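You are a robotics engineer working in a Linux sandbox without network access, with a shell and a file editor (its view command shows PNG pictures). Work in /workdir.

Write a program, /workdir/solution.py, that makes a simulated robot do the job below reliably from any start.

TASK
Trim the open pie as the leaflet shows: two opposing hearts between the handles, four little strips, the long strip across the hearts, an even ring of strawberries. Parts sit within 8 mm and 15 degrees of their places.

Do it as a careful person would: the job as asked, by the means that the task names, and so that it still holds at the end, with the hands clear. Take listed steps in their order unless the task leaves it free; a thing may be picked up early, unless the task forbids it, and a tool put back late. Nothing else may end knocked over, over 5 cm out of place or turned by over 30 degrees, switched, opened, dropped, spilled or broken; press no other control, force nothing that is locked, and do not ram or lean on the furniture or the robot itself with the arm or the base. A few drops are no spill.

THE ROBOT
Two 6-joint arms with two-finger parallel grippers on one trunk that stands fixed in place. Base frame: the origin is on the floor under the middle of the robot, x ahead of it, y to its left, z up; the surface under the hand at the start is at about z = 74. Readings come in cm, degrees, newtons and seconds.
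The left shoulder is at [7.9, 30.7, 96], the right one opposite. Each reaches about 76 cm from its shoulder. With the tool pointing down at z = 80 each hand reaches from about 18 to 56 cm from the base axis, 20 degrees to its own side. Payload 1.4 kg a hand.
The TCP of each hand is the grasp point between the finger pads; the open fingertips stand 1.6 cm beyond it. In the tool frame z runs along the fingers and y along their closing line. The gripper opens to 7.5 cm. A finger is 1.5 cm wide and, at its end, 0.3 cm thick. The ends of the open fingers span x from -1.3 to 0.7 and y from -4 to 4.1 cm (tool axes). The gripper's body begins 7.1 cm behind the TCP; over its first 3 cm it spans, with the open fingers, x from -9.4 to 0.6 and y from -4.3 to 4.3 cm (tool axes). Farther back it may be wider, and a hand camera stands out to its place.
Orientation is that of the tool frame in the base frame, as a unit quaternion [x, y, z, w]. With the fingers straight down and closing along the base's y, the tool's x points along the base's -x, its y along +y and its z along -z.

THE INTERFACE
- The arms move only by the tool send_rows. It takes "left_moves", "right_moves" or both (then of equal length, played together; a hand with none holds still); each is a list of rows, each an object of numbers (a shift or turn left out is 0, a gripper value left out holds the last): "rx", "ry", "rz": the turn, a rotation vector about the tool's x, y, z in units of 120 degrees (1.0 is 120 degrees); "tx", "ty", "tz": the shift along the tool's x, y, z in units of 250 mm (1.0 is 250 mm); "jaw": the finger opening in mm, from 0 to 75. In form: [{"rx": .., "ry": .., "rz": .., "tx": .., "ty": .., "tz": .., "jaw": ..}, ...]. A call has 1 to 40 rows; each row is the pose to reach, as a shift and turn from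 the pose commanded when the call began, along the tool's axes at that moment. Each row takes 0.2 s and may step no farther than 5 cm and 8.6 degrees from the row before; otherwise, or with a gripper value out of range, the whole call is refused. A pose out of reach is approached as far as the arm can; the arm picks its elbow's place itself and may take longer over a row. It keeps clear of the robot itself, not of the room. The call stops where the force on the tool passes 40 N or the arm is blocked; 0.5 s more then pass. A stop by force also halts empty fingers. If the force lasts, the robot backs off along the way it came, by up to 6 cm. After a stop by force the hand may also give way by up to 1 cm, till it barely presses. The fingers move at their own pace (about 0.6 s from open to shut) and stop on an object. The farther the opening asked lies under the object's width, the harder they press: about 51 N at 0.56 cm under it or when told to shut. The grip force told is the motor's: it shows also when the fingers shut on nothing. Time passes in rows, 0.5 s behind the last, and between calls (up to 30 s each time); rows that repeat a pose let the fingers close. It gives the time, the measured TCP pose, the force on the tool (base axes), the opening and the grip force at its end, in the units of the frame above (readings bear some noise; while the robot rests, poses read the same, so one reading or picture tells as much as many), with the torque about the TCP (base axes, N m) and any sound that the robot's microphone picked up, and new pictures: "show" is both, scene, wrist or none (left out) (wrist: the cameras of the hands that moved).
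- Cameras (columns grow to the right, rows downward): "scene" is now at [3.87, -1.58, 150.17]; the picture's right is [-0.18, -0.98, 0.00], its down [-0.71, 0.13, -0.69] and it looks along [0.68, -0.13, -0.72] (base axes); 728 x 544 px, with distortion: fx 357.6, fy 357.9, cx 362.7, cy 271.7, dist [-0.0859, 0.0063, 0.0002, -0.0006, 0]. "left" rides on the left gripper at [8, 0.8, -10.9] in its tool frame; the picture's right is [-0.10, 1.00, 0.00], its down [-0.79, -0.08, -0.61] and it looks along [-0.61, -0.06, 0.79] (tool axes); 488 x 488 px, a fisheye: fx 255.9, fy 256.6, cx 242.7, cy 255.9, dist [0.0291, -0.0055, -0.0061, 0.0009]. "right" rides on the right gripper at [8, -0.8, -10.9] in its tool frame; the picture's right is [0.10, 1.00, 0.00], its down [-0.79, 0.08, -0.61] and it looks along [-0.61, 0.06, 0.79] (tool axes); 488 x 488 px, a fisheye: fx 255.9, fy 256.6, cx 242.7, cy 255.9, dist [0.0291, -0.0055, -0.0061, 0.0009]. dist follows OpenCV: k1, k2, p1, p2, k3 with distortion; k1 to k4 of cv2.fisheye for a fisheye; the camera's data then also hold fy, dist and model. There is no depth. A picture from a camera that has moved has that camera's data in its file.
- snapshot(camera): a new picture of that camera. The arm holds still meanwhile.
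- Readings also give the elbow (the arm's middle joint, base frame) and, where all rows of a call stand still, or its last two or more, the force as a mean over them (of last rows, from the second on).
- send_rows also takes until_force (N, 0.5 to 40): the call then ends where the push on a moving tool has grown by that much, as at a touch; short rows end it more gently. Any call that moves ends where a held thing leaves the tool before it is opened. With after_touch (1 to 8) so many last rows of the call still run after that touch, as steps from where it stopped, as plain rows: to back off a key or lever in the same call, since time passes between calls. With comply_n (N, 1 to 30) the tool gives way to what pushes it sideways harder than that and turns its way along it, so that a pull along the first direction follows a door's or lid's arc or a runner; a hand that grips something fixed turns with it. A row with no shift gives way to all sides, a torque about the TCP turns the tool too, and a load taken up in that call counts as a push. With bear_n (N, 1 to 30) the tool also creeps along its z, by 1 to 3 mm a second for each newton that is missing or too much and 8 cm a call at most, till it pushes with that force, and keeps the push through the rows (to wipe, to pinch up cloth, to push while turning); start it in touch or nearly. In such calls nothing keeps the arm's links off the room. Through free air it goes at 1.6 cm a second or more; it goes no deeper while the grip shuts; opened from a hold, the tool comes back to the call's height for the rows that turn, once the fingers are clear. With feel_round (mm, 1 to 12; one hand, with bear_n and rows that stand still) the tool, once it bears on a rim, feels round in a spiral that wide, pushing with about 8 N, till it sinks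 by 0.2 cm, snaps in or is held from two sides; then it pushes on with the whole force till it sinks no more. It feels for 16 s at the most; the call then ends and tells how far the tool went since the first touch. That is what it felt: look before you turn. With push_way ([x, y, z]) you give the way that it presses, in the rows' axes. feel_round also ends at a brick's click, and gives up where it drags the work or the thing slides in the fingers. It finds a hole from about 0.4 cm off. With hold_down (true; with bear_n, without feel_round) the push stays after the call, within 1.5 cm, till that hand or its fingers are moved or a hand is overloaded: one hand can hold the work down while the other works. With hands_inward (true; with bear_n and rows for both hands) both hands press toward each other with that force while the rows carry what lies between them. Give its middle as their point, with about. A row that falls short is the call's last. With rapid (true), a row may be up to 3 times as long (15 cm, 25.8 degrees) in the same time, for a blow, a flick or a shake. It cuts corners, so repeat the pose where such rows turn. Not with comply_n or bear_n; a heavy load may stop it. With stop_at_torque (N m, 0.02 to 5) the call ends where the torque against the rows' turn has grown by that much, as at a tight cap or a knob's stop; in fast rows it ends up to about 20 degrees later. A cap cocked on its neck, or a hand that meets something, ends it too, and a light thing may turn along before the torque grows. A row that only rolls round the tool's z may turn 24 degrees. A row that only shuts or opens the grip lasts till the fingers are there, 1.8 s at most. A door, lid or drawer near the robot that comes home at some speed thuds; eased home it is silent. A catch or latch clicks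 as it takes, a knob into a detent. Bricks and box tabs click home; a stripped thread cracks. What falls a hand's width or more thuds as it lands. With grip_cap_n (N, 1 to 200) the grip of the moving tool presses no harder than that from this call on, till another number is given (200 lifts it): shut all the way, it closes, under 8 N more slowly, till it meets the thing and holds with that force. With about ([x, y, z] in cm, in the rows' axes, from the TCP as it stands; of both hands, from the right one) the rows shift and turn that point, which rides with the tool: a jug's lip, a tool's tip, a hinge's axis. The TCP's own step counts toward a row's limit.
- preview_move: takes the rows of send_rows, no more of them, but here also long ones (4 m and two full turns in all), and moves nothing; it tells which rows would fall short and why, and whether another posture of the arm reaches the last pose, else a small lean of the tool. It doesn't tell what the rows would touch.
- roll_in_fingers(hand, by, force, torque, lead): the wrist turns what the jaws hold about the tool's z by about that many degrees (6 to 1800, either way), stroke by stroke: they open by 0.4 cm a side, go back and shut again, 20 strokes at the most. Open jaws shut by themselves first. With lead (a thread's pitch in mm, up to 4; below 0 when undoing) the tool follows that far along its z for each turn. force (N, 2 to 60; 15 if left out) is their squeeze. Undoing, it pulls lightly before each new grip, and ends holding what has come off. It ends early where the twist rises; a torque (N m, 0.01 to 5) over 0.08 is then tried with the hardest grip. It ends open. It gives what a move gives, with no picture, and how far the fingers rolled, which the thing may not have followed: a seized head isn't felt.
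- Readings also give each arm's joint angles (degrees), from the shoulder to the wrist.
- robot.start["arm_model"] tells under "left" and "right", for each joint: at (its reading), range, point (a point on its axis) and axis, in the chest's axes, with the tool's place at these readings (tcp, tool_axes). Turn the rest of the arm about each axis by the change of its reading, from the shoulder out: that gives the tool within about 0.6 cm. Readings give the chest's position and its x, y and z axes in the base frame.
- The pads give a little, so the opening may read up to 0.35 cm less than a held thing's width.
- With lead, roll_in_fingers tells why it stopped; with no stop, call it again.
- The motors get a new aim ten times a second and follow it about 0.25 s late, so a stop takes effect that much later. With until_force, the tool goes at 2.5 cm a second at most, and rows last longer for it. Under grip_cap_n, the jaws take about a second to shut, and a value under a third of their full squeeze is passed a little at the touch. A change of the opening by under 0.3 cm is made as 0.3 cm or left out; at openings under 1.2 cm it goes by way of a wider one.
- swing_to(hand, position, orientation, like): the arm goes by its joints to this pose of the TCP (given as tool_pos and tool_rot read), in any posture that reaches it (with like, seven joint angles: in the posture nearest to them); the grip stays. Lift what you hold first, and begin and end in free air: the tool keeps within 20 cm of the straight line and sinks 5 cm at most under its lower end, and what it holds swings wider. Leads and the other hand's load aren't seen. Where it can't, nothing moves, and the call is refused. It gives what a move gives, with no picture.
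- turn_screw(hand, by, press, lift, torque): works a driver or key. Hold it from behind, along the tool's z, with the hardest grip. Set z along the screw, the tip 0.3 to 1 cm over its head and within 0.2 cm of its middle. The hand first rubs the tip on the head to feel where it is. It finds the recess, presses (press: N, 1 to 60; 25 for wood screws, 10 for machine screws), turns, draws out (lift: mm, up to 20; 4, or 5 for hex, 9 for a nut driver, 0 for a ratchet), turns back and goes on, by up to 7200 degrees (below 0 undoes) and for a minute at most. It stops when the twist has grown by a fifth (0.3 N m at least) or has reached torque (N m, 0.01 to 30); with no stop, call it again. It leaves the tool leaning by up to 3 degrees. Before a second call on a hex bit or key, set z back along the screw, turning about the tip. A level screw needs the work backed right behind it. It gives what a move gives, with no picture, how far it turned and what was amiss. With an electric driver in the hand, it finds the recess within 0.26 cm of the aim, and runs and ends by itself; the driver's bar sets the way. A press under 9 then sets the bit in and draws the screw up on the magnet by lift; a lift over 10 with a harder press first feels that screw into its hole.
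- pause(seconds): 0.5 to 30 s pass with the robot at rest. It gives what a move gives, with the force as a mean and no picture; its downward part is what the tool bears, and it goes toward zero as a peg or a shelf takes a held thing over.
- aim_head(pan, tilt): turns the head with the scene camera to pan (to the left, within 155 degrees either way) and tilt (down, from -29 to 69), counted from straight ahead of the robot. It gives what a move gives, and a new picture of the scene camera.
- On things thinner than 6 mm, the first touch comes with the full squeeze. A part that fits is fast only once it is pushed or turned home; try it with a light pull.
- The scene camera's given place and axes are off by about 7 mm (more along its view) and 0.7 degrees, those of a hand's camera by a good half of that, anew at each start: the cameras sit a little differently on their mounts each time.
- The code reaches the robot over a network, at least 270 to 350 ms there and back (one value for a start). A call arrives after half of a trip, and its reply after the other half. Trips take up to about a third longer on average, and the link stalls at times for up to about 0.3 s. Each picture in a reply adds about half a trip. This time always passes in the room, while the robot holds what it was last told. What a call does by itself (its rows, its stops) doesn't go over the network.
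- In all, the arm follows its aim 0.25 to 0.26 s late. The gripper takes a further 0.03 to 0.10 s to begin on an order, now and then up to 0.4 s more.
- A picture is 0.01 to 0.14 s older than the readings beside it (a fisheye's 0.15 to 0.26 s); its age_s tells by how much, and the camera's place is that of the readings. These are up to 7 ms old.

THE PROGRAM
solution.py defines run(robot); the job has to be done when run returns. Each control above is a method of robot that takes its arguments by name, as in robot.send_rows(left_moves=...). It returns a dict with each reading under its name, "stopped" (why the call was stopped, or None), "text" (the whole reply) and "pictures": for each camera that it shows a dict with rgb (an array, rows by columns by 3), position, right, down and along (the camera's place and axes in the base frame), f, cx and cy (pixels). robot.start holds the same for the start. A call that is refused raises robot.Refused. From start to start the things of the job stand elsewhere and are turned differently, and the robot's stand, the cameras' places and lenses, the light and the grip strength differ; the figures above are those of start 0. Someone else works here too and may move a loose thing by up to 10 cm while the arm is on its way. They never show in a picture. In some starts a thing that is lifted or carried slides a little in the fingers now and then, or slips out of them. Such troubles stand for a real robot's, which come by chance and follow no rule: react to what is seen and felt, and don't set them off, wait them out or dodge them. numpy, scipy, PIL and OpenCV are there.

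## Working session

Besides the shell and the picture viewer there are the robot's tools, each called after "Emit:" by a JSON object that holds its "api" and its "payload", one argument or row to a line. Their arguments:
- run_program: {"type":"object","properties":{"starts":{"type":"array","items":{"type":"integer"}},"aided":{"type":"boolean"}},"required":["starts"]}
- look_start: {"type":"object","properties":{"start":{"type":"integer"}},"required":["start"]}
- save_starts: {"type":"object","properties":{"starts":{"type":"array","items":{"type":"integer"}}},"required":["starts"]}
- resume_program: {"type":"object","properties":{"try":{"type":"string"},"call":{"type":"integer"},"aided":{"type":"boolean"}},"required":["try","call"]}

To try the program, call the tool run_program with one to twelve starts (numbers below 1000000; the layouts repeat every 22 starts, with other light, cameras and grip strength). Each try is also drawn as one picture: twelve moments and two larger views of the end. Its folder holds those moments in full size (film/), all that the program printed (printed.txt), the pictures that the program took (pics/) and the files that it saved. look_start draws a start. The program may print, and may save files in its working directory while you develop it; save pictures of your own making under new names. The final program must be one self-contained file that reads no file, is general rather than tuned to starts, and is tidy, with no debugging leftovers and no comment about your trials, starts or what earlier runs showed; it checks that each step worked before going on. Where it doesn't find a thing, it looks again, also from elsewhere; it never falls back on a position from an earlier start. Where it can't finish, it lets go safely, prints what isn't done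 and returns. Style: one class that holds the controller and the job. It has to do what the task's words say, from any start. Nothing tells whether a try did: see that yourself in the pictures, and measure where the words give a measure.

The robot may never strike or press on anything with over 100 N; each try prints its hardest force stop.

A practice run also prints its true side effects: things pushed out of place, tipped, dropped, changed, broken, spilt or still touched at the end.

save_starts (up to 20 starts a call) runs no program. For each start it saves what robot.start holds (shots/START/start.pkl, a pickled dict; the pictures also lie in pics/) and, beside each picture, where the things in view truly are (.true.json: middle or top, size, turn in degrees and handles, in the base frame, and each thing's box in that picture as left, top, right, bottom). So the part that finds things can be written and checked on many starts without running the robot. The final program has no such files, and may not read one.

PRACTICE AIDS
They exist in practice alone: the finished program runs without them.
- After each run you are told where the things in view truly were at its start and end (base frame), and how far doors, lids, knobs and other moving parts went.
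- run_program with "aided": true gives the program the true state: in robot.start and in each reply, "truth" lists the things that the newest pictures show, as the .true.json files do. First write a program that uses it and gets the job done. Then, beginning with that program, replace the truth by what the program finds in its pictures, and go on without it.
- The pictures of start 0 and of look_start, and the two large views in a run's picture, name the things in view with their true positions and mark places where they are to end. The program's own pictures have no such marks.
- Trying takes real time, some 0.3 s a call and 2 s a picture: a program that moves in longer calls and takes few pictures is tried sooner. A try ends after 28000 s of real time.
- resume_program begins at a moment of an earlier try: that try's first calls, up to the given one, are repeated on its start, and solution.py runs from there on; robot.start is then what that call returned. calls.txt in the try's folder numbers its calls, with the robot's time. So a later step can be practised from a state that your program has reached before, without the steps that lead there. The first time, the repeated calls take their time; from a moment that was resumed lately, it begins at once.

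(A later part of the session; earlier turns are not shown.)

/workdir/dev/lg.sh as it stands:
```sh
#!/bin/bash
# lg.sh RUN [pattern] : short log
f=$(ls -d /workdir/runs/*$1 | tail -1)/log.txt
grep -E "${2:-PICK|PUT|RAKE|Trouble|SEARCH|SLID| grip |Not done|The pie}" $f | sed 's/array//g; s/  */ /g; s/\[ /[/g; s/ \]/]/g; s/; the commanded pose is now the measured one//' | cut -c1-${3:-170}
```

```bash
cd /workdir; dev/lg.sh 036_start0 "PICK|PUT|RAKE|Trouble|SEARCH|SLID| grip |Not done|The pie|STOPPED" 150 | head -120
```

```text
 18 79.4 PICK berry7 right cost 0.3 at [35.89 -20.67 75.69] to [34.5 -40.5 75.7] tilt 2/2 slant -0.00 w 2.79 jaw 3.5 q [16. 38. 94. 52. -0. 2.]
 35 114.1 grip True w2.79 309/2 279/1 (279/0) 350/1 299/1 272/2 (272/0) 350/0 292/1 265/19 (265/20) 265/16
 41 129.6 PUT berry7 seen [34.46 -40.5 75.7] yaw -15 off [-0.04 0. 0.] true [34.3, -41.0, 75.7] yaw -117.0 tilt 0
 41 129.6 SLIDE 20.0 [61.46 -14.8 74.01] 89.56340234113145
 68 201.2 STOPPED stopped in row 8 (right hand): the arm was blocked (hand on something outside)
Trouble: stopped in row 8 (right hand): the arm was blocked (hand on something outside)
 71 207.3 SLIDE 7.0 [48.39 -14.68 74.01] 89.4942668174098
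Trouble: the hand fell short of its aim
 87 255.4 SLIDE 10.0 [51.35 -15.34 74.02] 94.26132279724621
Trouble: the hand fell short of its aim
101 302.8 SLIDE 10.0 [51.32 -15.33 74.02] 94.19333561125755
Trouble: the hand fell short of its aim
115 350.3 SLIDE 10.0 [51.33 -15.32 74.02] 94.17753129626232
Trouble: the hand fell short of its aim
129 397.5 SLIDE 10.0 [51.35 -15.32 74.02] 94.20268231708734
Trouble: the hand fell short of its aim
143 444.8 SLIDE 10.0 [51.35 -15.32 74.02] 94.13612692488502
Trouble: the hand fell short of its aim
157 492.4 SLIDE 10.0 [51.34 -15.32 74.02] 94.17347068949054
Trouble: the hand fell short of its aim
171 539.8 SLIDE 10.0 [51.34 -15.32 74.02] 94.17038617906293
Trouble: the hand fell short of its aim
185 587.3 SLIDE 10.0 [51.34 -15.32 74.02] 94.15967799414912
Trouble: the hand fell short of its aim
200 637.1 SLIDE 10.0 [51.34 -15.32 74.02] 94.16583477432029
Trouble: the hand fell short of its aim
214 684.3 SLIDE 10.0 [51.34 -15.32 74.02] 94.17716051217103
Trouble: the hand fell short of its aim
228 731.4 SLIDE 10.0 [51.34 -15.32 74.02] 94.1890463468688
Trouble: the hand fell short of its aim
242 778.5 SLIDE 10.0 [51.34 -15.32 74.02] 94.14744502016416
Trouble: the hand fell short of its aim
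256 826.5 SLIDE 10.0 [51.35 -15.31 74.02] 94.15558874281743
Trouble: the hand fell short of its aim
270 873.6 PICK heart1 left cost 4.1 at [55.28 26.31 75.2] to [51.56 -18.21 78.7] tilt 46/46 slant -0.02 w 4.30 jaw 5.0 q [3. 43. 93. 8. 29. 31.]
289 910.7 grip True w4.30 456/1 428/1 (428/3) 496/0 449/0 418/8 (418/3) 500/1 439/1 411/14 (411/13) 411/14
300 937.8 PUT heart1 seen [51.31 -18.23 78.72] yaw 95 off [-0.25 -0.02 0.02] miss 0 0.27 1 true [51.0, -18.6, 78.7] yaw 96.0 tilt 0
300 937.8 PICK heart0 left cost 2.4 at [52.02 17.53 75.2] to [51.16 -12.44 78.7] tilt 39/38 slant 0.01 w 4.30 jaw 5.0 q [-9. 42. 92. 16. 23. 31.]
324 979.6 grip False w4.30 452/0 422/1 (422/1) 503/1 452/1 422/1 (422/0) 503/1 442/0 411/0 (411/0) 503/0 432/1 401/1 (401/0) 503/0 422/1 391/0 (391/0)
Trouble: the fingers did not get a heart properly
326 983.7 PICK heart0 left cost 3.8 at [52.85 16.56 75.23] to [51.1 -12.39 78.7] tilt 47/46 slant 0.01 w 4.30 jaw 5.0 q [-8. 42. 96. 4. 28. 30.]
351 1024.9 grip False w4.30 452/1 439/0 (439/1) 500/1 449/1 422/1 (422/0) 500/0 439/0 411/1 (411/0) 500/0 428/0 401/0 (401/1) 500/1 428/1 401/0 (401/1
Trouble: the fingers did not get a heart properly
353 1029.0 PICK heart0 left cost 4.6 at [53.66 15.7 75.19] to [51.04 -12.35 78.7] tilt 42/42 slant 0.01 w 4.30 jaw 5.0 q [-10. 45. 87. 15. 27. 33.]
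363 1048.1 grip True w4.30 459/0 432/2 (432/10) 432/9
Trouble: a heart slipped out of the fingers
367 1055.1 SEARCH heart0
368 1058.6 PICK heart0 left cost 6.8 at [53.74 15.33 75.2] to [51.03 -12.35 78.7] tilt 38/38 slant 0.00 w 4.30 jaw 5.0 q [-11. 46. 82. 23. 23. 33.]
376 1075.5 grip True w4.30 459/0 432/6 (432/11) 432/2
383 1093.5 PUT heart0 seen [50.98 -12.58 78.76] yaw -84 off [-0.05 -0.23 0.06] miss 1 0.28 1 true [50.8, -13.1, 78.7] yaw -84.0 tilt 0
383 1093.5 PICK little_strip3 right cost 2.2 at [42.83 15.84 75.21] to [56.31 -17.57 78.7] tilt 35/34 slant -0.01 w 3.60 jaw 4.3 q [46. 64. 44. 45. -2
402 1139.0 grip True w3.60 388/0 357/6 (357/1) 425/1 377/2 347/12 (347/6) 347/12
408 1156.6 PUT little_strip3 seen [56.38 -17.61 78.71] yaw -114 off [0.07 -0.03 0.01] miss 2 0.10 1 true [56.2, -18.1, 78.7] yaw -114.0 tilt 0
408 1156.6 PICK little_strip4 right cost 2.9 at [42.44 21.59 75.19] to [55.88 -12.08 78.7] tilt 39/38 slant -0.00 w 3.60 jaw 4.3 q [54. 68. 38. 36. -2
416 1173.7 grip True w3.60 388/0 360/13 (360/11) 360/2
422 1190.1 PUT little_strip4 seen [56.1 -11.93 78.72] yaw -56 off [0.22 0.15 0.02] miss 4 0.30 0 true [56.1, -12.5, 78.7] yaw -57.0 tilt 0
422 1190.1 PICK little_strip2 left cost 4.5 at [44.59 25.01 75.16] to [46.55 -18.31 78.7] tilt 42/42 slant -0.00 w 1.40 jaw 2.1 q [-8. 28. 124. -12. -
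439 1227.8 grip True w1.40 170/1 139/1 (139/1) 211/1 160/1 133/18 (133/14) 133/15
445 1245.0 PUT little_strip2 seen [46.72 -18.61 78.72] yaw -57 off [0.17 -0.3 0.02] miss 3 0.36 1 true [46.6, -19.2, 78.7] yaw -56.0 tilt 0
445 1245.0 PICK little_strip5 left cost 2.3 at [45.37 29.62 75.19] to [46.14 -12.81 78.7] tilt 34/34 slant 0.01 w 3.60 jaw 4.3 q [-10. 41. 87. 53. -33
458 1271.7 grip True w3.60 384/1 354/8 (354/12) 354/12
465 1291.8 PUT little_strip5 seen [46.46 -12.85 78.74] yaw -114 off [0.32 -0.04 0.04] miss 5 0.34 0 true [46.4, -13.4, 78.7] yaw -115.0 tilt 0
465 1291.8 PICK long_strip6 right cost 2.0 at [45.55 10.42 75.2] to [51.19 -15.16 79.5] tilt 30/30 slant 0.02 w 1.10 jaw 1.8 q [48. 67. 35. 60. 23. 54
482 1333.7 grip True w1.10 139/0 109/6 (109/1) 180/0 129/1 102/14 (102/15) 102/15
489 1353.2 PUT long_strip6 UNSEEN [51.11 -15.14 79.5] yaw 94 off [-0.08 0.02 0.] miss 6 0.07 0 true [51.0, -15.5, 79.5] yaw 94.0 tilt 0
489 1353.2 PICK berry8 right cost 2.0 at [55.06 -42.97 76.49] to [59.92 -17.27 80.] tilt 25/26 slant -0.01 w 2.79 jaw 3.5 q [-15. 52. 66. 39. 1. 1.]
496 1371.3 grip True w2.79 303/0 275/13 (275/13) 275/11
Trouble: a berry slipped out of the fingers
500 1378.2 SEARCH berry8
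501 1380.4 PICK berry15 right cost 2.1 at [49.11 -50.8 76.5] to [59.92 -17.27 80.] tilt 25/26 slant -0.00 w 2.79 jaw 3.5 q [-25. 47. 77. 33. 3. 5.]
512 1401.0 grip True w2.79 303/1 275/14 (275/2) 343/1 292/1 269/18 (269/20) 269/25
518 1417.1 PUT berry15 seen [59.94 -17.25 80.01] yaw 20 off [0.02 0.01 0.01] miss 14 0.04 0 true [59.9, -17.8, 80.0] yaw 135.0 tilt 0
518 1417.1 PICK berry9 right cost 3.3 at [37.32 -32.86 75.68] to [59.5 -11.75 80.] tilt 34/34 slant -0.01 w 2.79 jaw 3.5 q [-16. 27. 116. 29. -33. -73
529 1439.2 grip True w2.79 309/8 279/3 (279/1) 350/0 299/9 275/23 (275/13) 275/16
535 1455.8 PUT berry9 seen [58.89 -11.67 79.96] yaw -11 off [-0.62 0.08 -0.04] miss 15 0.67 0 true [58.7, -12.2, 80.0] yaw -131.0 tilt 0
535 1455.8 PICK berry9 right cost 3.2 at [58.89 -11.67 79.96] to [59.55 -11.76 80.] tilt 34/34 slant -0.00 w 2.70 jaw 3.4 q [20. 53. 58. 39. 8. 15.]
542 1469.2 grip True w2.70 292/1 265/6 (265/15) 265/13
550 1487.4 PUT berry9 seen [59.08 -11.58 79.98] yaw -10 off [-0.46 0.18 -0.02] miss 15 0.53 0 true [58.9, -12.1, 80.0] yaw -145.0 tilt 0
550 1487.4 PICK berry9 right cost 3.2 at [59.08 -11.58 79.98] to [59.58 -11.76 80.] tilt 34/34 slant -0.00 w 2.70 jaw 3.4 q [20. 53. 57. 39. 8. 15.]
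557 1500.4 grip True w2.70 296/1 269/18 (269/22) 269/25
563 1514.7 PUT berry9 seen [59.27 -11.74 79.99] yaw -11 off [-0.31 0.02 -0.01] miss 15 0.33 0 true [59.1, -12.3, 80.0] yaw -160.0 tilt 0
563 1514.7 PICK berry7 right cost 2.5 at [34.39 -40.61 75.72] to [57.08 -22.04 80.] tilt 10/10 slant -0.00 w 2.79 jaw 3.5 q [-20. 45. 85. 63. 1. -3.]
580 1545.5 grip True w2.79 309/0 279/0 (279/0) 350/0 299/1 269/8 (269/4) 350/0 289/0 265/19 (265/24) 265/17
586 1561.8 PUT berry7 seen [57.08 -21.99 80.] yaw -100 off [-0. 0.06 0.] miss 13 0.06 0 true [56.9, -22.6, 80.0] yaw 157.0 tilt 0
586 1561.8 PICK berry12 right cost 3.3 at [48.91 -63.86 75.67] to [56. -7.52 80.] tilt 33/34 slant -0.02 w 2.79 jaw 3.5 q [-39. 56. 64. 30. -4. -7.]
597 1583.7 grip True w2.79 303/0 275/7 (275/5) 343/1 296/6 269/10 (269/17) 269/16
604 1603.2 PUT berry12 seen [55.55 -7.62 79.97] yaw 19 off [-0.45 -0.1 -0.03] miss 16 0.49 0 true [55.3, -8.2, 80.0] yaw -139.0 tilt 0
604 1603.2 PICK berry12 right cost 3.1 at [55.55 -7.62 79.97] to [56.03 -7.52 80.] tilt 30/30 slant -0.00 w 2.70 jaw 3.4 q [25. 52. 57. 45. 10. 20.]
612 1618.2 grip True w2.70 299/0 272/9 (272/11) 272/12
618 1632.1 PUT berry12 seen [56.06 -7.53 80.01] yaw 19 off [0.04 -0.01 0.01] miss 16 0.03 0 true [55.9, -8.0, 80.0] yaw -124.0 tilt 0
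618 1632.1 PICK berry14 right cost 1.0 at [28.9 -32.45 75.68] to [51.96 -24.15 80.] tilt 6/6 slant -0.01 w 2.79 jaw 3.5 q [-5. 30. 111. 47. 1. -4.]
634 1661.0 grip True w2.79 309/2 282/0 (282/1) 350/0 303/0 272/1 (272/5) 354/0 292/0 265/19 (265/16) 265/18
640 1678.1 PUT berry14 seen [51.98 -24.1 80.] yaw -101 off [0.02 0.05 0.] miss 12 0.06 0 true [51.8, -24.7, 80.0] yaw -119.0 tilt 0
640 1678.1 PICK berry8 right cost 3.6 at [55.14 -42.78 76.53] to [50.63 -6.2 80.] tilt 26/26 slant -0.00 w 2.79 jaw 3.5 q [-15. 52. 67. 38. -0. 1.]
651 1699.5 grip True w2.79 306/1 275/0 (275/2) 343/2 296/1 269/9 (269/16) 269/9
657 1716.1 PUT berry8 seen [50.64 -6.16 80.01] yaw 34 off [0.01 0.04 0.01] miss 7 0.04 0 true [50.5, -6.7, 80.0] yaw -131.0 tilt 0
657 1716.1 PICK berry16 right cost 4.6 at [68.98 -53.76 75.71] to [46.55 -22.83 80.] tilt 50/50 slant -0.01 w 2.79 jaw 3.5 q [-22. 79. 27. 27. -4. -4.
669 1740.5 grip True w2.79 306/2 275/5 (275/5) 347/1 296/1 269/15 (269/22) 269/16
675 1757.3 PUT berry16 seen [46.5 -22.83 80.01] yaw 49 off [-0.05 -0. 0.01] miss 11 0.05 0 true [46.2, -23.4, 80.0] yaw 116.0 tilt 0
675 1757.3 PICK berry10 right cost 6.2 at [71.36 -34.3 75.67] to [45.49 -8.31 80.] tilt 50/50 slant 0.00 w 2.50 jaw 3.2 q [-8. 72. 39. 24. -17. -13.]
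Trouble: there is no room to take a berry this way
676 1763.0 PICK berry13 right cost 6.9 at [72.94 -48.04 75.69] to [45.48 -8.31 80.] tilt 52/54 slant -0.01 w 2.70 jaw 3.4 q [-15. 84. 17. 29. 0. 1.]
683 1778.0 grip True w2.70 299/0 272/14 (272/11) 272/10
690 1798.3 PUT berry13 seen [45.47 -8.29 80.] yaw -41 off [-0.01 0.02 0.] miss 8 0.02 0 true [45.5, -8.9, 80.0] yaw 100.0 tilt 0
690 1798.3 PICK berry10 right cost 8.6 at [71.61 -34.35 75.62] to [42.96 -18.58 80.] tilt 54/54 slant 0.00 w 2.50 jaw 3.2 q [-5. 68. 50. 10. -4. -1.]
697 1814.8 grip True w2.50 272/1 241/92 (241/93) 241/92
705 1834.8 PUT berry10 seen [43.21 -18.28 79.98] yaw -41 off [0.24 0.3 -0.02] miss 10 0.39 0 true [46.2, -23.4, 80.0] yaw 116.0 tilt 0
705 1834.8 RAKE berry11 [72.14 -60.9 75.71] r 73.0 [-4.7 1.71 -0.]
714 1865.6 RAKED [68.76 -59.73 75.71] r 69.4 
714 1865.6 PICK berry11 right cost 8.4 at [68.76 -59.73 75.71] to [42.56 -13.04 80.] tilt 54/54 slant -0.00 w 2.50 jaw 3.2 q [-25. 81. 23. 25. 5. 4.]
724 1888.2 grip True w2.50 279/1 258/32 (258/36) 258/35
733 1911.6 PUT berry11 seen [42.5 -13.16 79.99] yaw -26 off [-0.06 -0.12 -0.01] miss 9 0.14 0 true [42.0, -13.6, 80.0] yaw 78.0 tilt 0
735 1919.9 PICK berry11 right cost 1.7 at [42.01 -13.02 80.] to [34.5 -2. 75.7] tilt 22/22 slant -0.00 w 2.79 jaw 3.5 q [26. 31. 94. 40. 14. 41.]
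746 1942.7 grip True w2.79 306/1 279/6 (279/4) 347/2 299/0 272/15 (272/12) 272/15
752 1958.3 PUT berry11 seen [34.35 -2.03 75.7] yaw 45 off [-0.15 -0.03 0.] true [34.3, -2.6, 75.7] yaw 137.0 tilt 0
752 1958.3 PICK berry13 right cost 0.9 at [45.67 -8.33 79.93] to [38. -33.5 75.7] tilt 6/6 slant 0.00 w 2.79 jaw 3.5 q [35. 46. 68. 66. 6. -98.]
Trouble: there is no room to take a berry this way
753 1965.3 PICK berry16 right cost 1.6 at [46.34 -22.95 79.99] to [34.5 -30. 75.7] tilt 10/10 slant -0.00 w 2.70 jaw 3.4 q [8. 40. 76. 57. 4. 24.]
767 1993.7 grip True w2.70 303/4 275/8 (272/7) 333/0 286/0 262/33 (262/29) 262/30
773 2008.8 PUT berry16 seen [34.49 -30.02 75.7] yaw -0 off [-0.01 -0.02 0.] true [34.4, -30.5, 75.7] yaw 132.0 tilt 0
```

```bash
cd /workdir && grep -h " grip " runs/036_start*/log.txt | sed 's/^ *[0-9]* *[0-9.]* *grip //' | awk '{print $2}' | sort | uniq -c; for s in 1 3; do echo == $s; dev/lg.sh 036_start$s "PICK| grip |letgo" 130 | tail -54; done
```

```text
     36 w1.10
     13 w1.40
      4 w2.50
     12 w2.70
    114 w2.79
      1 w3.08
     51 w3.60
     43 w4.30
== 1
168 439.4 PICK little_strip5 left cost 3.8 at [49.08 17.61 75.23] to [49.7 -13.39 78.7] tilt 38/38 slant -0.00 w 1.40 jaw 2.1 q [-
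176 456.9 grip True w1.40 165/1 136/8 (136/9) 136/5
180 469.7 letgo 1.36 0.1
182 473.8 PICK little_strip2 left cost 3.1 at [49.71 13.55 75.2] to [49.48 -18.87 78.7] tilt 46/46 slant -0.00 w 3.60 jaw 4.3 q [-
197 500.5 grip True w3.60 385/0 357/8 (357/2) 427/0 374/0 346/4 (346/10) 346/8
201 512.7 letgo 3.46 1.0
203 516.9 PICK little_strip3 left cost 1.4 at [45.04 24.65 75.18] to [39.96 -12.99 78.7] tilt 26/26 slant -0.01 w 3.60 jaw 4.3 q [
223 551.4 grip True w3.60 388/0 357/0 (357/2) 427/1 378/0 350/5 (350/8) 430/0 371/1 343/11 (343/11) 343/13
227 564.4 letgo 3.43 0.8
229 568.4 PICK little_strip4 left cost 3.5 at [47.28 22.01 75.19] to [39.75 -18.48 78.7] tilt 33/34 slant -0.00 w 1.40 jaw 2.1 q [
240 589.5 grip True w1.40 171/0 144/1 (144/0) 210/0 161/1 133/12 (133/10) 133/9
244 602.5 letgo 1.33 1.1
246 606.6 PICK long_strip6 left cost 2.6 at [56.2 10.09 75.24] to [44.74 -15.92 79.5] tilt 42/42 slant 0.00 w 1.10 jaw 1.8 q [-28.
253 622.5 grip True w1.10 133/0 105/10 (105/12) 105/8
259 639.6 letgo 1.05 0.9
261 643.7 PICK berry11 right cost 1.1 at [36.2 -34.01 75.63] to [53.41 -13.48 80.] tilt 14/14 slant -0.01 w 2.79 jaw 3.5 q [-7. 27
279 682.8 grip True w2.79 311/1 280/1 (280/0) 350/0 301/0 269/4 (269/3) 350/1 290/0 266/17 (266/25) 266/14
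283 694.7 letgo 2.66 2.5
285 698.6 PICK berry14 right cost 1.3 at [43.2 -40.89 75.68] to [53.18 -19.06 80.] tilt 9/10 slant -0.00 w 2.79 jaw 3.5 q [-16. 43
292 714.8 grip True w2.79 304/0 276/6 (276/17) 276/2
296 726.6 letgo 2.76 0.3
298 730.7 PICK berry7 right cost 2.2 at [38.14 -47.86 75.67] to [50.33 -8.86 80.] tilt 9/10 slant 0.01 w 2.79 jaw 3.5 q [-28. 39. 
309 752.6 grip True w2.79 304/1 276/5 (276/1) 346/1 297/1 269/24 (269/27) 269/20
313 765.8 letgo 2.69 1.7
315 769.8 PICK berry12 right cost 0.8 at [30.99 -40.63 75.65] to [49.74 -23.42 80.] tilt 2/2 slant -0.00 w 2.79 jaw 3.5 q [-21. 32
333 802.8 grip True w2.79 311/0 280/1 (280/1) 350/2 301/1 273/4 (273/4) 353/0 290/1 266/29 (266/24) 266/17
337 814.6 letgo 2.66 2.3
339 818.8 PICK berry9 right cost 1.1 at [38.11 -54.53 75.66] to [45.12 -6.94 80.] tilt 3/2 slant -0.00 w 2.79 jaw 3.5 q [-36. 57. 
352 842.4 grip True w2.79 304/0 276/3 (276/5) 346/0 297/0 269/19 (269/24) 269/19
357 858.5 letgo 2.69 1.8
359 862.6 PICK berry10 right cost 1.5 at [50.84 -52.99 76.53] to [44.4 -24.93 80.] tilt 26/26 slant 0.00 w 2.79 jaw 3.5 q [-26. 51
371 887.6 grip True w2.79 311/0 280/1 (280/1) 350/0 301/0 273/3 (273/12) 273/1
377 903.1 letgo 2.73 0.4
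379 907.2 PICK berry13 right cost 4.3 at [68.07 -55.53 75.77] to [39.77 -8.45 80.] tilt 46/46 slant -0.00 w 2.79 jaw 3.5 q [-23. 8
388 926.3 grip True w2.79 301/0 273/15 (276/16) 276/12
396 947.5 letgo 2.73 0.8
398 951.6 PICK berry8 right cost 8.0 at [73.22 -34.68 75.74] to [39.18 -22.99 80.] tilt 54/54 slant -0.01 w 2.50 jaw 3.2 q [-7. 75
414 982.8 grip True w2.50 273/1 255/1 (255/1) 318/1 266/0 238/0 (238/0) 318/1 255/0 231/18 (231/16) 231/12
419 997.4 letgo 2.31 1.4
421 1001.5 PICK berry16 right cost 2.6 at [52.05 -40.54 76.] lying to [38. -44. 75.95] tilt 54/32 slant -0.00 w 2.79 jaw 3.5 q [-1
436 1028.7 grip True w2.79 311/0 280/1 (280/1) 350/0 301/0 269/4 (269/3) 350/1 290/1 262/17 (262/19) 262/20
440 1042.0 letgo 2.66 2.0
442 1046.4 PICK berry16 right cost 1.5 at [38.09 -44.78 75.7] to [36.34 -12.78 80.] tilt 26/26 slant -0.00 w 2.79 jaw 3.5 q [-25. 
450 1063.8 grip True w2.79 304/0 276/9 (276/15) 276/4
454 1076.2 letgo 2.76 1.3
456 1080.2 PICK berry15 right cost 8.1 at [68.59 -36.36 75.2] lying to [34.5 -51. 75.21] tilt 38/38 slant 0.00 w 2.79 jaw 3.5 q [-
463 1098.1 grip True w2.79 304/1 280/13 (280/16) 280/18
467 1111.0 letgo 2.76 0.8
469 1115.2 PICK berry15 right cost 3.0 at [34.39 -50.99 75.21] lying to [52. -44. 76.75] tilt 34/52 slant -0.00 w 2.79 jaw 3.5 q [
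486 1146.0 grip True w2.79 308/1 276/1 (276/1) 346/2 297/0 269/7 (269/5) 350/2 290/1 262/19 (262/18) 262/21
490 1159.7 letgo 2.62 2.0
492 1163.8 PICK berry15 right cost 1.8 at [51.8 -43.95 76.49] to [36.1 -18.31 80.] tilt 18/18 slant -0.00 w 2.79 jaw 3.5 q [-16. 5
507 1189.7 grip True w2.79 304/3 273/0 (273/1) 343/0 301/0 273/2 (273/0) 350/0 290/0 266/16 (262/16) 262/21
511 1201.7 letgo 2.66 2.2
== 3
 69 209.4 letgo 4.32 0.9
 71 213.5 PICK heart1 left cost 4.2 at [58.65 34.27 75.2] to [31. 8.5 74.4] tilt 18/18 slant -0.01 w 4.30 jaw 5.0 q [4. 62. 45. 58
 87 243.1 grip True w4.30 461/1 432/3 (432/0) 501/0 451/0 422/5 (422/10) 422/7
 91 256.8 letgo 4.22 0.5
 93 260.9 PICK heart1 right cost 0.4 at [30.89 8.45 74.4] to [45.53 -8.88 78.7] tilt 6/6 slant 0.00 w 4.30 jaw 5.0 q [59. 57. 57. 
109 298.7 grip True w4.30 454/1 424/6 (426/4) 494/0 445/1 416/10 (418/9) 418/9
113 310.4 letgo 4.16 1.0
115 314.6 PICK little_strip3 left cost 3.4 at [46.47 26.47 75.2] to [50.55 -3.34 78.7] tilt 30/30 slant -0.00 w 1.40 jaw 2.1 q [-3
125 341.0 grip True w1.40 163/0 134/12 (134/10) 134/18
129 353.2 letgo 1.34 0.2
131 357.4 PICK little_strip5 left cost 2.4 at [48.14 30.88 75.19] to [50.41 -8.85 78.7] tilt 34/34 slant 0.00 w 3.60 jaw 4.3 q [-6
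141 379.6 grip True w3.60 384/0 355/6 (355/9) 355/3
146 394.8 letgo 3.55 0.3
148 398.7 PICK little_strip2 left cost 0.9 at [49.81 35.29 75.19] to [40.82 -3.09 78.7] tilt 14/14 slant 0.00 w 3.60 jaw 4.3 q [7.
156 417.2 grip True w3.60 386/0 357/9 (357/9) 357/4
160 430.6 letgo 3.57 0.6
162 434.7 PICK little_strip4 left cost 2.7 at [51.48 39.69 75.2] to [40.69 -8.58 78.7] tilt 29/30 slant 0.00 w 3.60 jaw 4.3 q [7. 
181 467.4 grip True w3.60 387/0 358/7 (358/7) 429/1 378/1 349/10 (349/2) 429/0 370/0 341/12 (341/12) 341/12
185 480.8 letgo 3.41 0.8
187 485.0 PICK long_strip6 left cost 1.4 at [46.02 19.89 75.17] to [45.63 -5.97 79.5] tilt 26/26 slant 0.01 w 1.10 jaw 1.8 q [-11.
198 506.5 grip True w1.10 141/1 110/0 (110/1) 181/1 131/1 102/15 (102/12) 102/12
202 518.3 letgo 1.02 1.5
204 522.3 PICK berry12 right cost 1.8 at [60.25 -34.88 76.53] to [54.25 -3.41 80.] tilt 26/26 slant 0.00 w 2.79 jaw 3.5 q [-6. 60.
217 555.7 grip True w2.79 306/1 277/3 (277/3) 347/2 298/3 270/15 (270/20) 270/14
221 567.9 letgo 2.7 1.5
223 571.9 PICK berry14 right cost 2.6 at [50.84 -45.58 76.52] to [54.12 -8.98 80.] tilt 25/26 slant -0.00 w 2.79 jaw 3.5 q [-20. 4
235 596.1 grip True w2.79 310/4 282/1 (282/3) 350/7 301/1 274/13 (274/14) 274/7
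239 608.7 letgo 2.74 1.5
241 612.9 PICK berry10 right cost 3.0 at [37.44 -47.55 75.62] to [51.1 1.17 80.] tilt 30/30 slant -0.00 w 2.79 jaw 3.5 q [-33. 27.
254 638.6 grip True w2.79 302/0 275/10 (275/10) 346/0 294/0 269/24 (269/26) 269/19
258 652.3 letgo 2.69 2.5
260 656.4 PICK berry11 right cost 1.1 at [34.38 -39.06 75.63] to [50.72 -13.39 80.] tilt 2/2 slant -0.01 w 2.79 jaw 3.5 q [-17. 37
271 679.3 grip True w2.79 307/0 278/1 (278/0) 347/1 298/0 270/11 (270/12) 270/15
275 691.8 letgo 2.7 0.8
277 695.9 PICK berry13 right cost 2.8 at [27.18 -30.11 75.66] to [45.86 3.02 80.] tilt 14/14 slant -0.01 w 2.70 jaw 3.4 q [-0. 33.
288 718.2 grip True w2.70 301/1 270/2 (270/1) 341/1 291/0 264/19 (264/20) 264/19
293 734.8 letgo 2.64 2.1
295 739.0 PICK berry15 right cost 1.6 at [48.24 -52.28 75.73] to [45.39 -14.97 80.] tilt 22/22 slant -0.01 w 2.79 jaw 3.5 q [-26. 
307 767.1 grip True w2.79 304/0 275/8 (275/5) 342/1 293/0 267/23 (267/29) 267/29
312 783.3 letgo 2.67 2.2
314 787.5 PICK berry9 right cost 2.3 at [63.41 -41.81 76.53] to [40.54 1.45 80.] tilt 30/30 slant -0.02 w 2.79 jaw 3.5 q [-11. 67.
325 808.9 grip True w2.79 307/1 277/3 (277/3) 347/2 298/0 270/20 (270/19) 270/14
329 822.5 letgo 2.7 2.2
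331 826.6 PICK berry7 right cost 3.4 at [68.63 -47.01 75.71] to [40.16 -13.12 80.] tilt 42/42 slant -0.02 w 2.79 jaw 3.5 q [-15. 7
345 855.4 grip True w2.79 310/2 282/1 (282/2) 350/1 301/1 274/14 (274/14) 274/9
351 872.6 letgo 2.74 1.2
353 876.6 PICK berry8 right cost 3.4 at [71.52 -31.28 75.7] to [37.16 -2.97 80.] tilt 45/46 slant -0.01 w 2.79 jaw 3.5 q [-1. 74. 
375 914.4 grip False w2.79 302/0 283/1 (283/0) 342/0 293/1 262/1 (262/1) 342/0 293/1 262/1 (262/0) 342/0 283/0 253/1 (253/0) 342/1
377 918.6 PICK berry16 right cost 3.6 at [70.8 -41.16 75.71] to [37.16 -2.96 80.] tilt 46/46 slant -0.01 w 2.79 jaw 3.5 q [-9. 75.
388 938.6 grip True w2.79 304/0 275/4 (275/1) 346/0 294/1 269/18 (269/21) 269/21
393 954.4 letgo 2.69 1.4
395 958.3 PICK berry8 right cost 6.0 at [71.56 -31.42 75.72] to [37.01 -8.53 80.] tilt 49/50 slant -0.01 w 2.79 jaw 3.5 q [-3. 71.
420 1003.0 grip True w2.79 309/5 278/0 (278/1) 349/0 299/0 269/1 (269/0) 349/1 290/0 259/1 (259/1) 349/0 278/0 250/1 (250/0) 349/0
424 1016.3 letgo 2.4 0.5
```

```bash
cd /workdir && cat dev/g7.py; python dev/g7.py 035 2>&1 | tail -40; cat dev/xvar.py | head -70
```

```text
import numpy as np,glob,sys
np.set_printoptions(precision=2,suppress=True,linewidth=200)
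A=np.vstack([np.c_[np.load(f),np.full(len(np.load(f)),int(f.split('start')[1].split('/')[0]))] for f in sorted(glob.glob('runs/%s_*/grip.npy'%sys.argv[1]))])
# i w d | dt m F s | dt j F s | j F
for w in (1.1,1.4,3.6,4.23,2.79):
    B=A[A[:,1]==w]; depth=w+.3-B[:,4]; dev=B[:,11]-B[:,4]+.3; dev1=B[:,8]-B[:,4]+.3; F=np.maximum(B[:,9],B[:,12])
    ev=((dev>.115)&(dev<.26))|(abs(dev-dev1)>.06)|(F>6.5)|(dev<-.04)
    print('w',w,'dt ok',np.percentile(B[~ev,7],[0,10,50,90,100]),'dt ev',np.sort(B[ev,7]))
    print('  F0 (before) ok',np.percentile(B[~ev,5],[50,90,99]),'ev',np.sort(B[ev,5]))
    for lo in np.arange(-.1,.4,.04):
        k=(depth>=lo)&(depth<lo+.04)
        if k.any(): print('   depth %.2f n %d ev %d rel %d  F'%(lo,k.sum(),ev[k].sum(),(dev[k]>=.26).sum()),np.percentile(F[k&~ev],[10,50,90]) if (k&~ev).any() else '', 'dev',np.percentile(dev[k&~ev],[0,50,100]) if (k&~ev).any() else '')
   depth 0.10 n 55 ev 2 rel 0  F [1.5 1.9 2.4] dev [0.01 0.03 0.07]
   depth 0.14 n 24 ev 1 rel 0  F [2.   2.3  2.76] dev [0.01 0.04 0.07]
   depth 0.18 n 27 ev 0 rel 0  F [2.6 3.1 3.5] dev [0.02 0.05 0.07]
   depth 0.22 n 1 ev 0 rel 0  F [3.2 3.2 3.2] dev [0.06 0.06 0.06]
w 3.6 dt ok [1.4 1.4 1.5 1.5 1.9] dt ev [1.7 1.7 2.  2.3 2.3]
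  F0 (before) ok [0.1  0.88 1.65] ev [0.1 0.2 0.2 0.5 1.8]
   depth -0.06 n 1 ev 0 rel 0  F [1.4 1.4 1.4] dev [0.01 0.01 0.01]
   depth -0.02 n 12 ev 0 rel 0  F [0.11 0.55 0.97] dev [-0.01  0.01  0.03]
   depth 0.02 n 5 ev 0 rel 0  F [0.84 1.   1.06] dev [0.01 0.01 0.02]
   depth 0.06 n 33 ev 0 rel 0  F [0.5 0.7 1.9] dev [-0.01  0.01  0.04]
   depth 0.10 n 12 ev 1 rel 0  F [0.5 1.1 2.3] dev [-0.01  0.01  0.04]
   depth 0.14 n 20 ev 0 rel 0  F [0.88 1.55 2.2 ] dev [-0.01  0.03  0.06]
   depth 0.18 n 14 ev 0 rel 0  F [0.83 1.65 2.07] dev [-0.02  0.02  0.03]
   depth 0.22 n 23 ev 0 rel 0  F [0.7  1.4  2.24] dev [-0.02  0.03  0.1 ]
   depth 0.26 n 11 ev 3 rel 0  F [0.67 1.3  2.53] dev [-0.02  0.02  0.04]
   depth 0.30 n 1 ev 1 rel 0  F  dev 
w 4.23 dt ok [1.4 1.4 1.5 1.6 2.4] dt ev [1.4 1.4 1.4 1.4 1.5 1.5 1.5 1.5 1.5 1.5 1.5 1.5 1.6 1.6 1.6 1.6 1.7 1.7 1.7 1.7 1.9 1.9 1.9 1.9 1.9 1.9 1.9 2.  2.  2.  2.  2.  2.  2.  2.  2.  2.  2.  2.  2.1 2.1 2.1 2.1 2.1 2.1 2.1 2.2 2.2 2.2
 2.2 2.2 2.2 2.2 2.2 2.2 2.2 2.2 2.2 2.2 2.3 2.3 2.4 2.4 2.5 2.5 2.7]
  F0 (before) ok [0.1 0.2 0.8] ev [0.  0.  0.  0.  0.  0.  0.  0.  0.  0.  0.  0.1 0.1 0.1 0.1 0.1 0.1 0.1 0.1 0.1 0.1 0.1 0.1 0.1 0.1 0.1 0.2 0.2 0.2 0.2 0.2 0.3 0.3 0.3 0.3 0.3 0.3 0.3 0.4 0.4 0.4 0.4 0.4 0.4 0.5 0.5 0.5 0.5 0.5
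 0.5 0.5 0.6 0.6 0.6 0.6 0.6 0.7 0.7 0.7 0.8 0.8 0.8 1.1 1.1 1.2 3.1]
   depth -0.02 n 19 ev 1 rel 0  F [0.61 0.9  1.33] dev [-0.01  0.01  0.03]
   depth 0.02 n 15 ev 0 rel 0  F [0.7  0.9  1.36] dev [-0.02  0.01  0.03]
   depth 0.06 n 43 ev 2 rel 0  F [0.7 1.1 1.5] dev [-0.02  0.01  0.04]
   depth 0.10 n 36 ev 5 rel 0  F [0.7 1.1 1.5] dev [-0.01  0.02  0.1 ]
   depth 0.14 n 49 ev 12 rel 0  F [0.8  1.3  1.74] dev [-0.01  0.02  0.04]
   depth 0.18 n 37 ev 11 rel 0  F [0.8  1.25 1.75] dev [0.   0.03 0.1 ]
   depth 0.22 n 34 ev 20 rel 0  F [0.96 1.5  2.05] dev [-0.01  0.03  0.11]
   depth 0.26 n 24 ev 10 rel 0  F [0.45 1.35 4.2 ] dev [-0.03  0.01  0.08]
   depth 0.30 n 5 ev 4 rel 0  F [1.4 1.4 1.4] dev [0.02 0.02 0.02]
w 2.79 dt ok [1.4 1.4 1.5 1.5 2. ] dt ev [1.5 1.5 1.6 1.6 1.6 1.7 1.7 1.7 1.9 2.  2.1]
  F0 (before) ok [0.1  0.1  0.25] ev [0.  0.  0.  0.  0.  0.1 0.1 0.1 0.1 0.5 0.5]
   depth -0.02 n 22 ev 0 rel 0  F [0.01 0.1  0.6 ] dev [-0.02  0.    0.03]
   depth 0.02 n 21 ev 0 rel 0  F [0.2 0.5 0.8] dev [-0.01  0.01  0.03]
   depth 0.06 n 50 ev 1 rel 0  F [0.5 1.3 1.8] dev [-0.02  0.03  0.11]
   depth 0.10 n 30 ev 1 rel 0  F [1.4  1.7  2.22] dev [0.01 0.03 0.07]
   depth 0.14 n 50 ev 0 rel 0  F [0.1  2.6  3.13] dev [0.01 0.03 0.07]
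   depth 0.18 n 20 ev 2 rel 0  F [0.1  2.7  3.89] dev [-0.02  0.04  0.07]
   depth 0.22 n 39 ev 2 rel 0  F [0.16 3.4  4.7 ] dev [-0.01  0.06  0.1 ]
   depth 0.26 n 23 ev 4 rel 0  F [0.1 4.4 5.3] dev [0.   0.08 0.1 ]
   depth 0.30 n 9 ev 1 rel 0  F [4.41 5.4  5.76] dev [0.08 0.1  0.11]


class Dev(Dev):
    def G(self, hand, rows, cap=None, wiggle=False):
        t = self.reading['t']
        R = [{} if j is None else {'jaw': 10.0 * j} for j in rows]
        for i, r in enumerate(R):
            r['tz'] = -0.0024 * (wiggle and (len(R) - i) % 2 == 0)
        if wiggle and len(R) % 2:
            R[0]['tz'] = -0.0048
        self.call('send_rows', **{hand + '_moves': R}, show='none', **({} if cap is None else {'grip_cap_n': cap}))
        self.note_arrival(hand, self.arms[hand].command, np.zeros(6))
        return [self.reading['t'] - t, self.jaw(hand), self.grip_force(hand), bool(self.reading['stopped'])]

    def trials(self, hand, w, i, caps, up):
        w0, weak = w, 0
        d = {1.1: 0.05, 1.4: 0.08}.get(w, 0.12)
        free = 200 if caps else None
        rng = np.random.default_rng(int(abs(self.joints(hand)).sum() * 1000))
        order = [v for _ in range(4 if caps else 6) for v in rng.permutation([1, 2, 3, 4, 5, 6, 7, 8] if caps else [1, 2, 3, 4, 8])] + [0] * 3
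        for v in order:
            aim = w - d
            if aim < 1.03:
                break
            self.G(hand, [w + 0.9], cap=free)
            a = self.G(hand, [aim + (0.3 if v == 2 else 0.45)])
            if v == 0:
                b = self.G(hand, [aim])
            elif v == 1:
                b = self.G(hand, [aim] + [aim + 0.12] * 3, wiggle=True)
            elif v == 2:
                b = self.G(hand, [aim + 0.07])
            elif v == 3:
                b = self.G(hand, [aim] * 4, wiggle=True)
            elif v == 4:
                b = self.G(hand, [aim] * 2 + [aim + 0.12] * 4, wiggle=True)
            elif v in (5, 6, 7):
                b = self.G(hand, [aim], cap={5: 1, 6: 4, 7: 12}[v])
            elif v == 8:
                b = self.G(hand, [aim, aim + 0.12])
            c = self.G(hand, [None] * 4, wiggle=True)
            self.data.append([i, w0, w, aim, v, caps, up] + a + b + c)
            weak = (weak + 1) * (max(b[2], c[2]) < 0.45)
            if weak >= 2:
                w -= 0.06
                if w < w0 - 0.8:
                    break
        self.G(hand, [w0 + 1.0], cap=free)

    def fetch_pie(self):
        self.data = []
        K = lambda k: [p for p in self.resting() if p.kind == k]
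        H, S = K('heart'), K('little strip')
        flip = int(abs(self.position(self.pie)).sum() * 10) % 2
        for i, (thing, w) in enumerate(zip(H[:1] + S[:2] + H[1:] + S[2:] + K('long strip'), (4.23, 3.6, 1.4, 4.23, 3.6, 1.4, 1.1))):
            holds = [h for h in holds_for(thing.kind, False) if h.width == w]
            starts, maps = alike(thing.kind, self.pose(thing)), self.heights([thing])
            hand = self.nearer_hand(self.position(thing))
            costs = self.hold_costs(hand, holds, starts, maps)
            k, s = np.unravel_index(np.argmin(costs), costs.shape)
            if not np.isfinite(costs[k, s]):
                continue
            hold, start, up = holds[k], starts[s], 0.17 * ((i + flip) % 2)
            target = lambda: raised(max(alike(thing.kind, self.pose(thing)), key=lambda pose: np.sum(pose[:3, :3] * start[:3, :3])) @ hold.tool, up)
            try:
                self.make_way_for(hand)
                self.hover(hand, target(), jaw=hold.jaw + 0.4)
                self.come_down(hand, target, 1.5)
                self.say('PART', i, self.name(thing), self.position(thing))
                self.trials(hand, w, i, i > 2, up)
```

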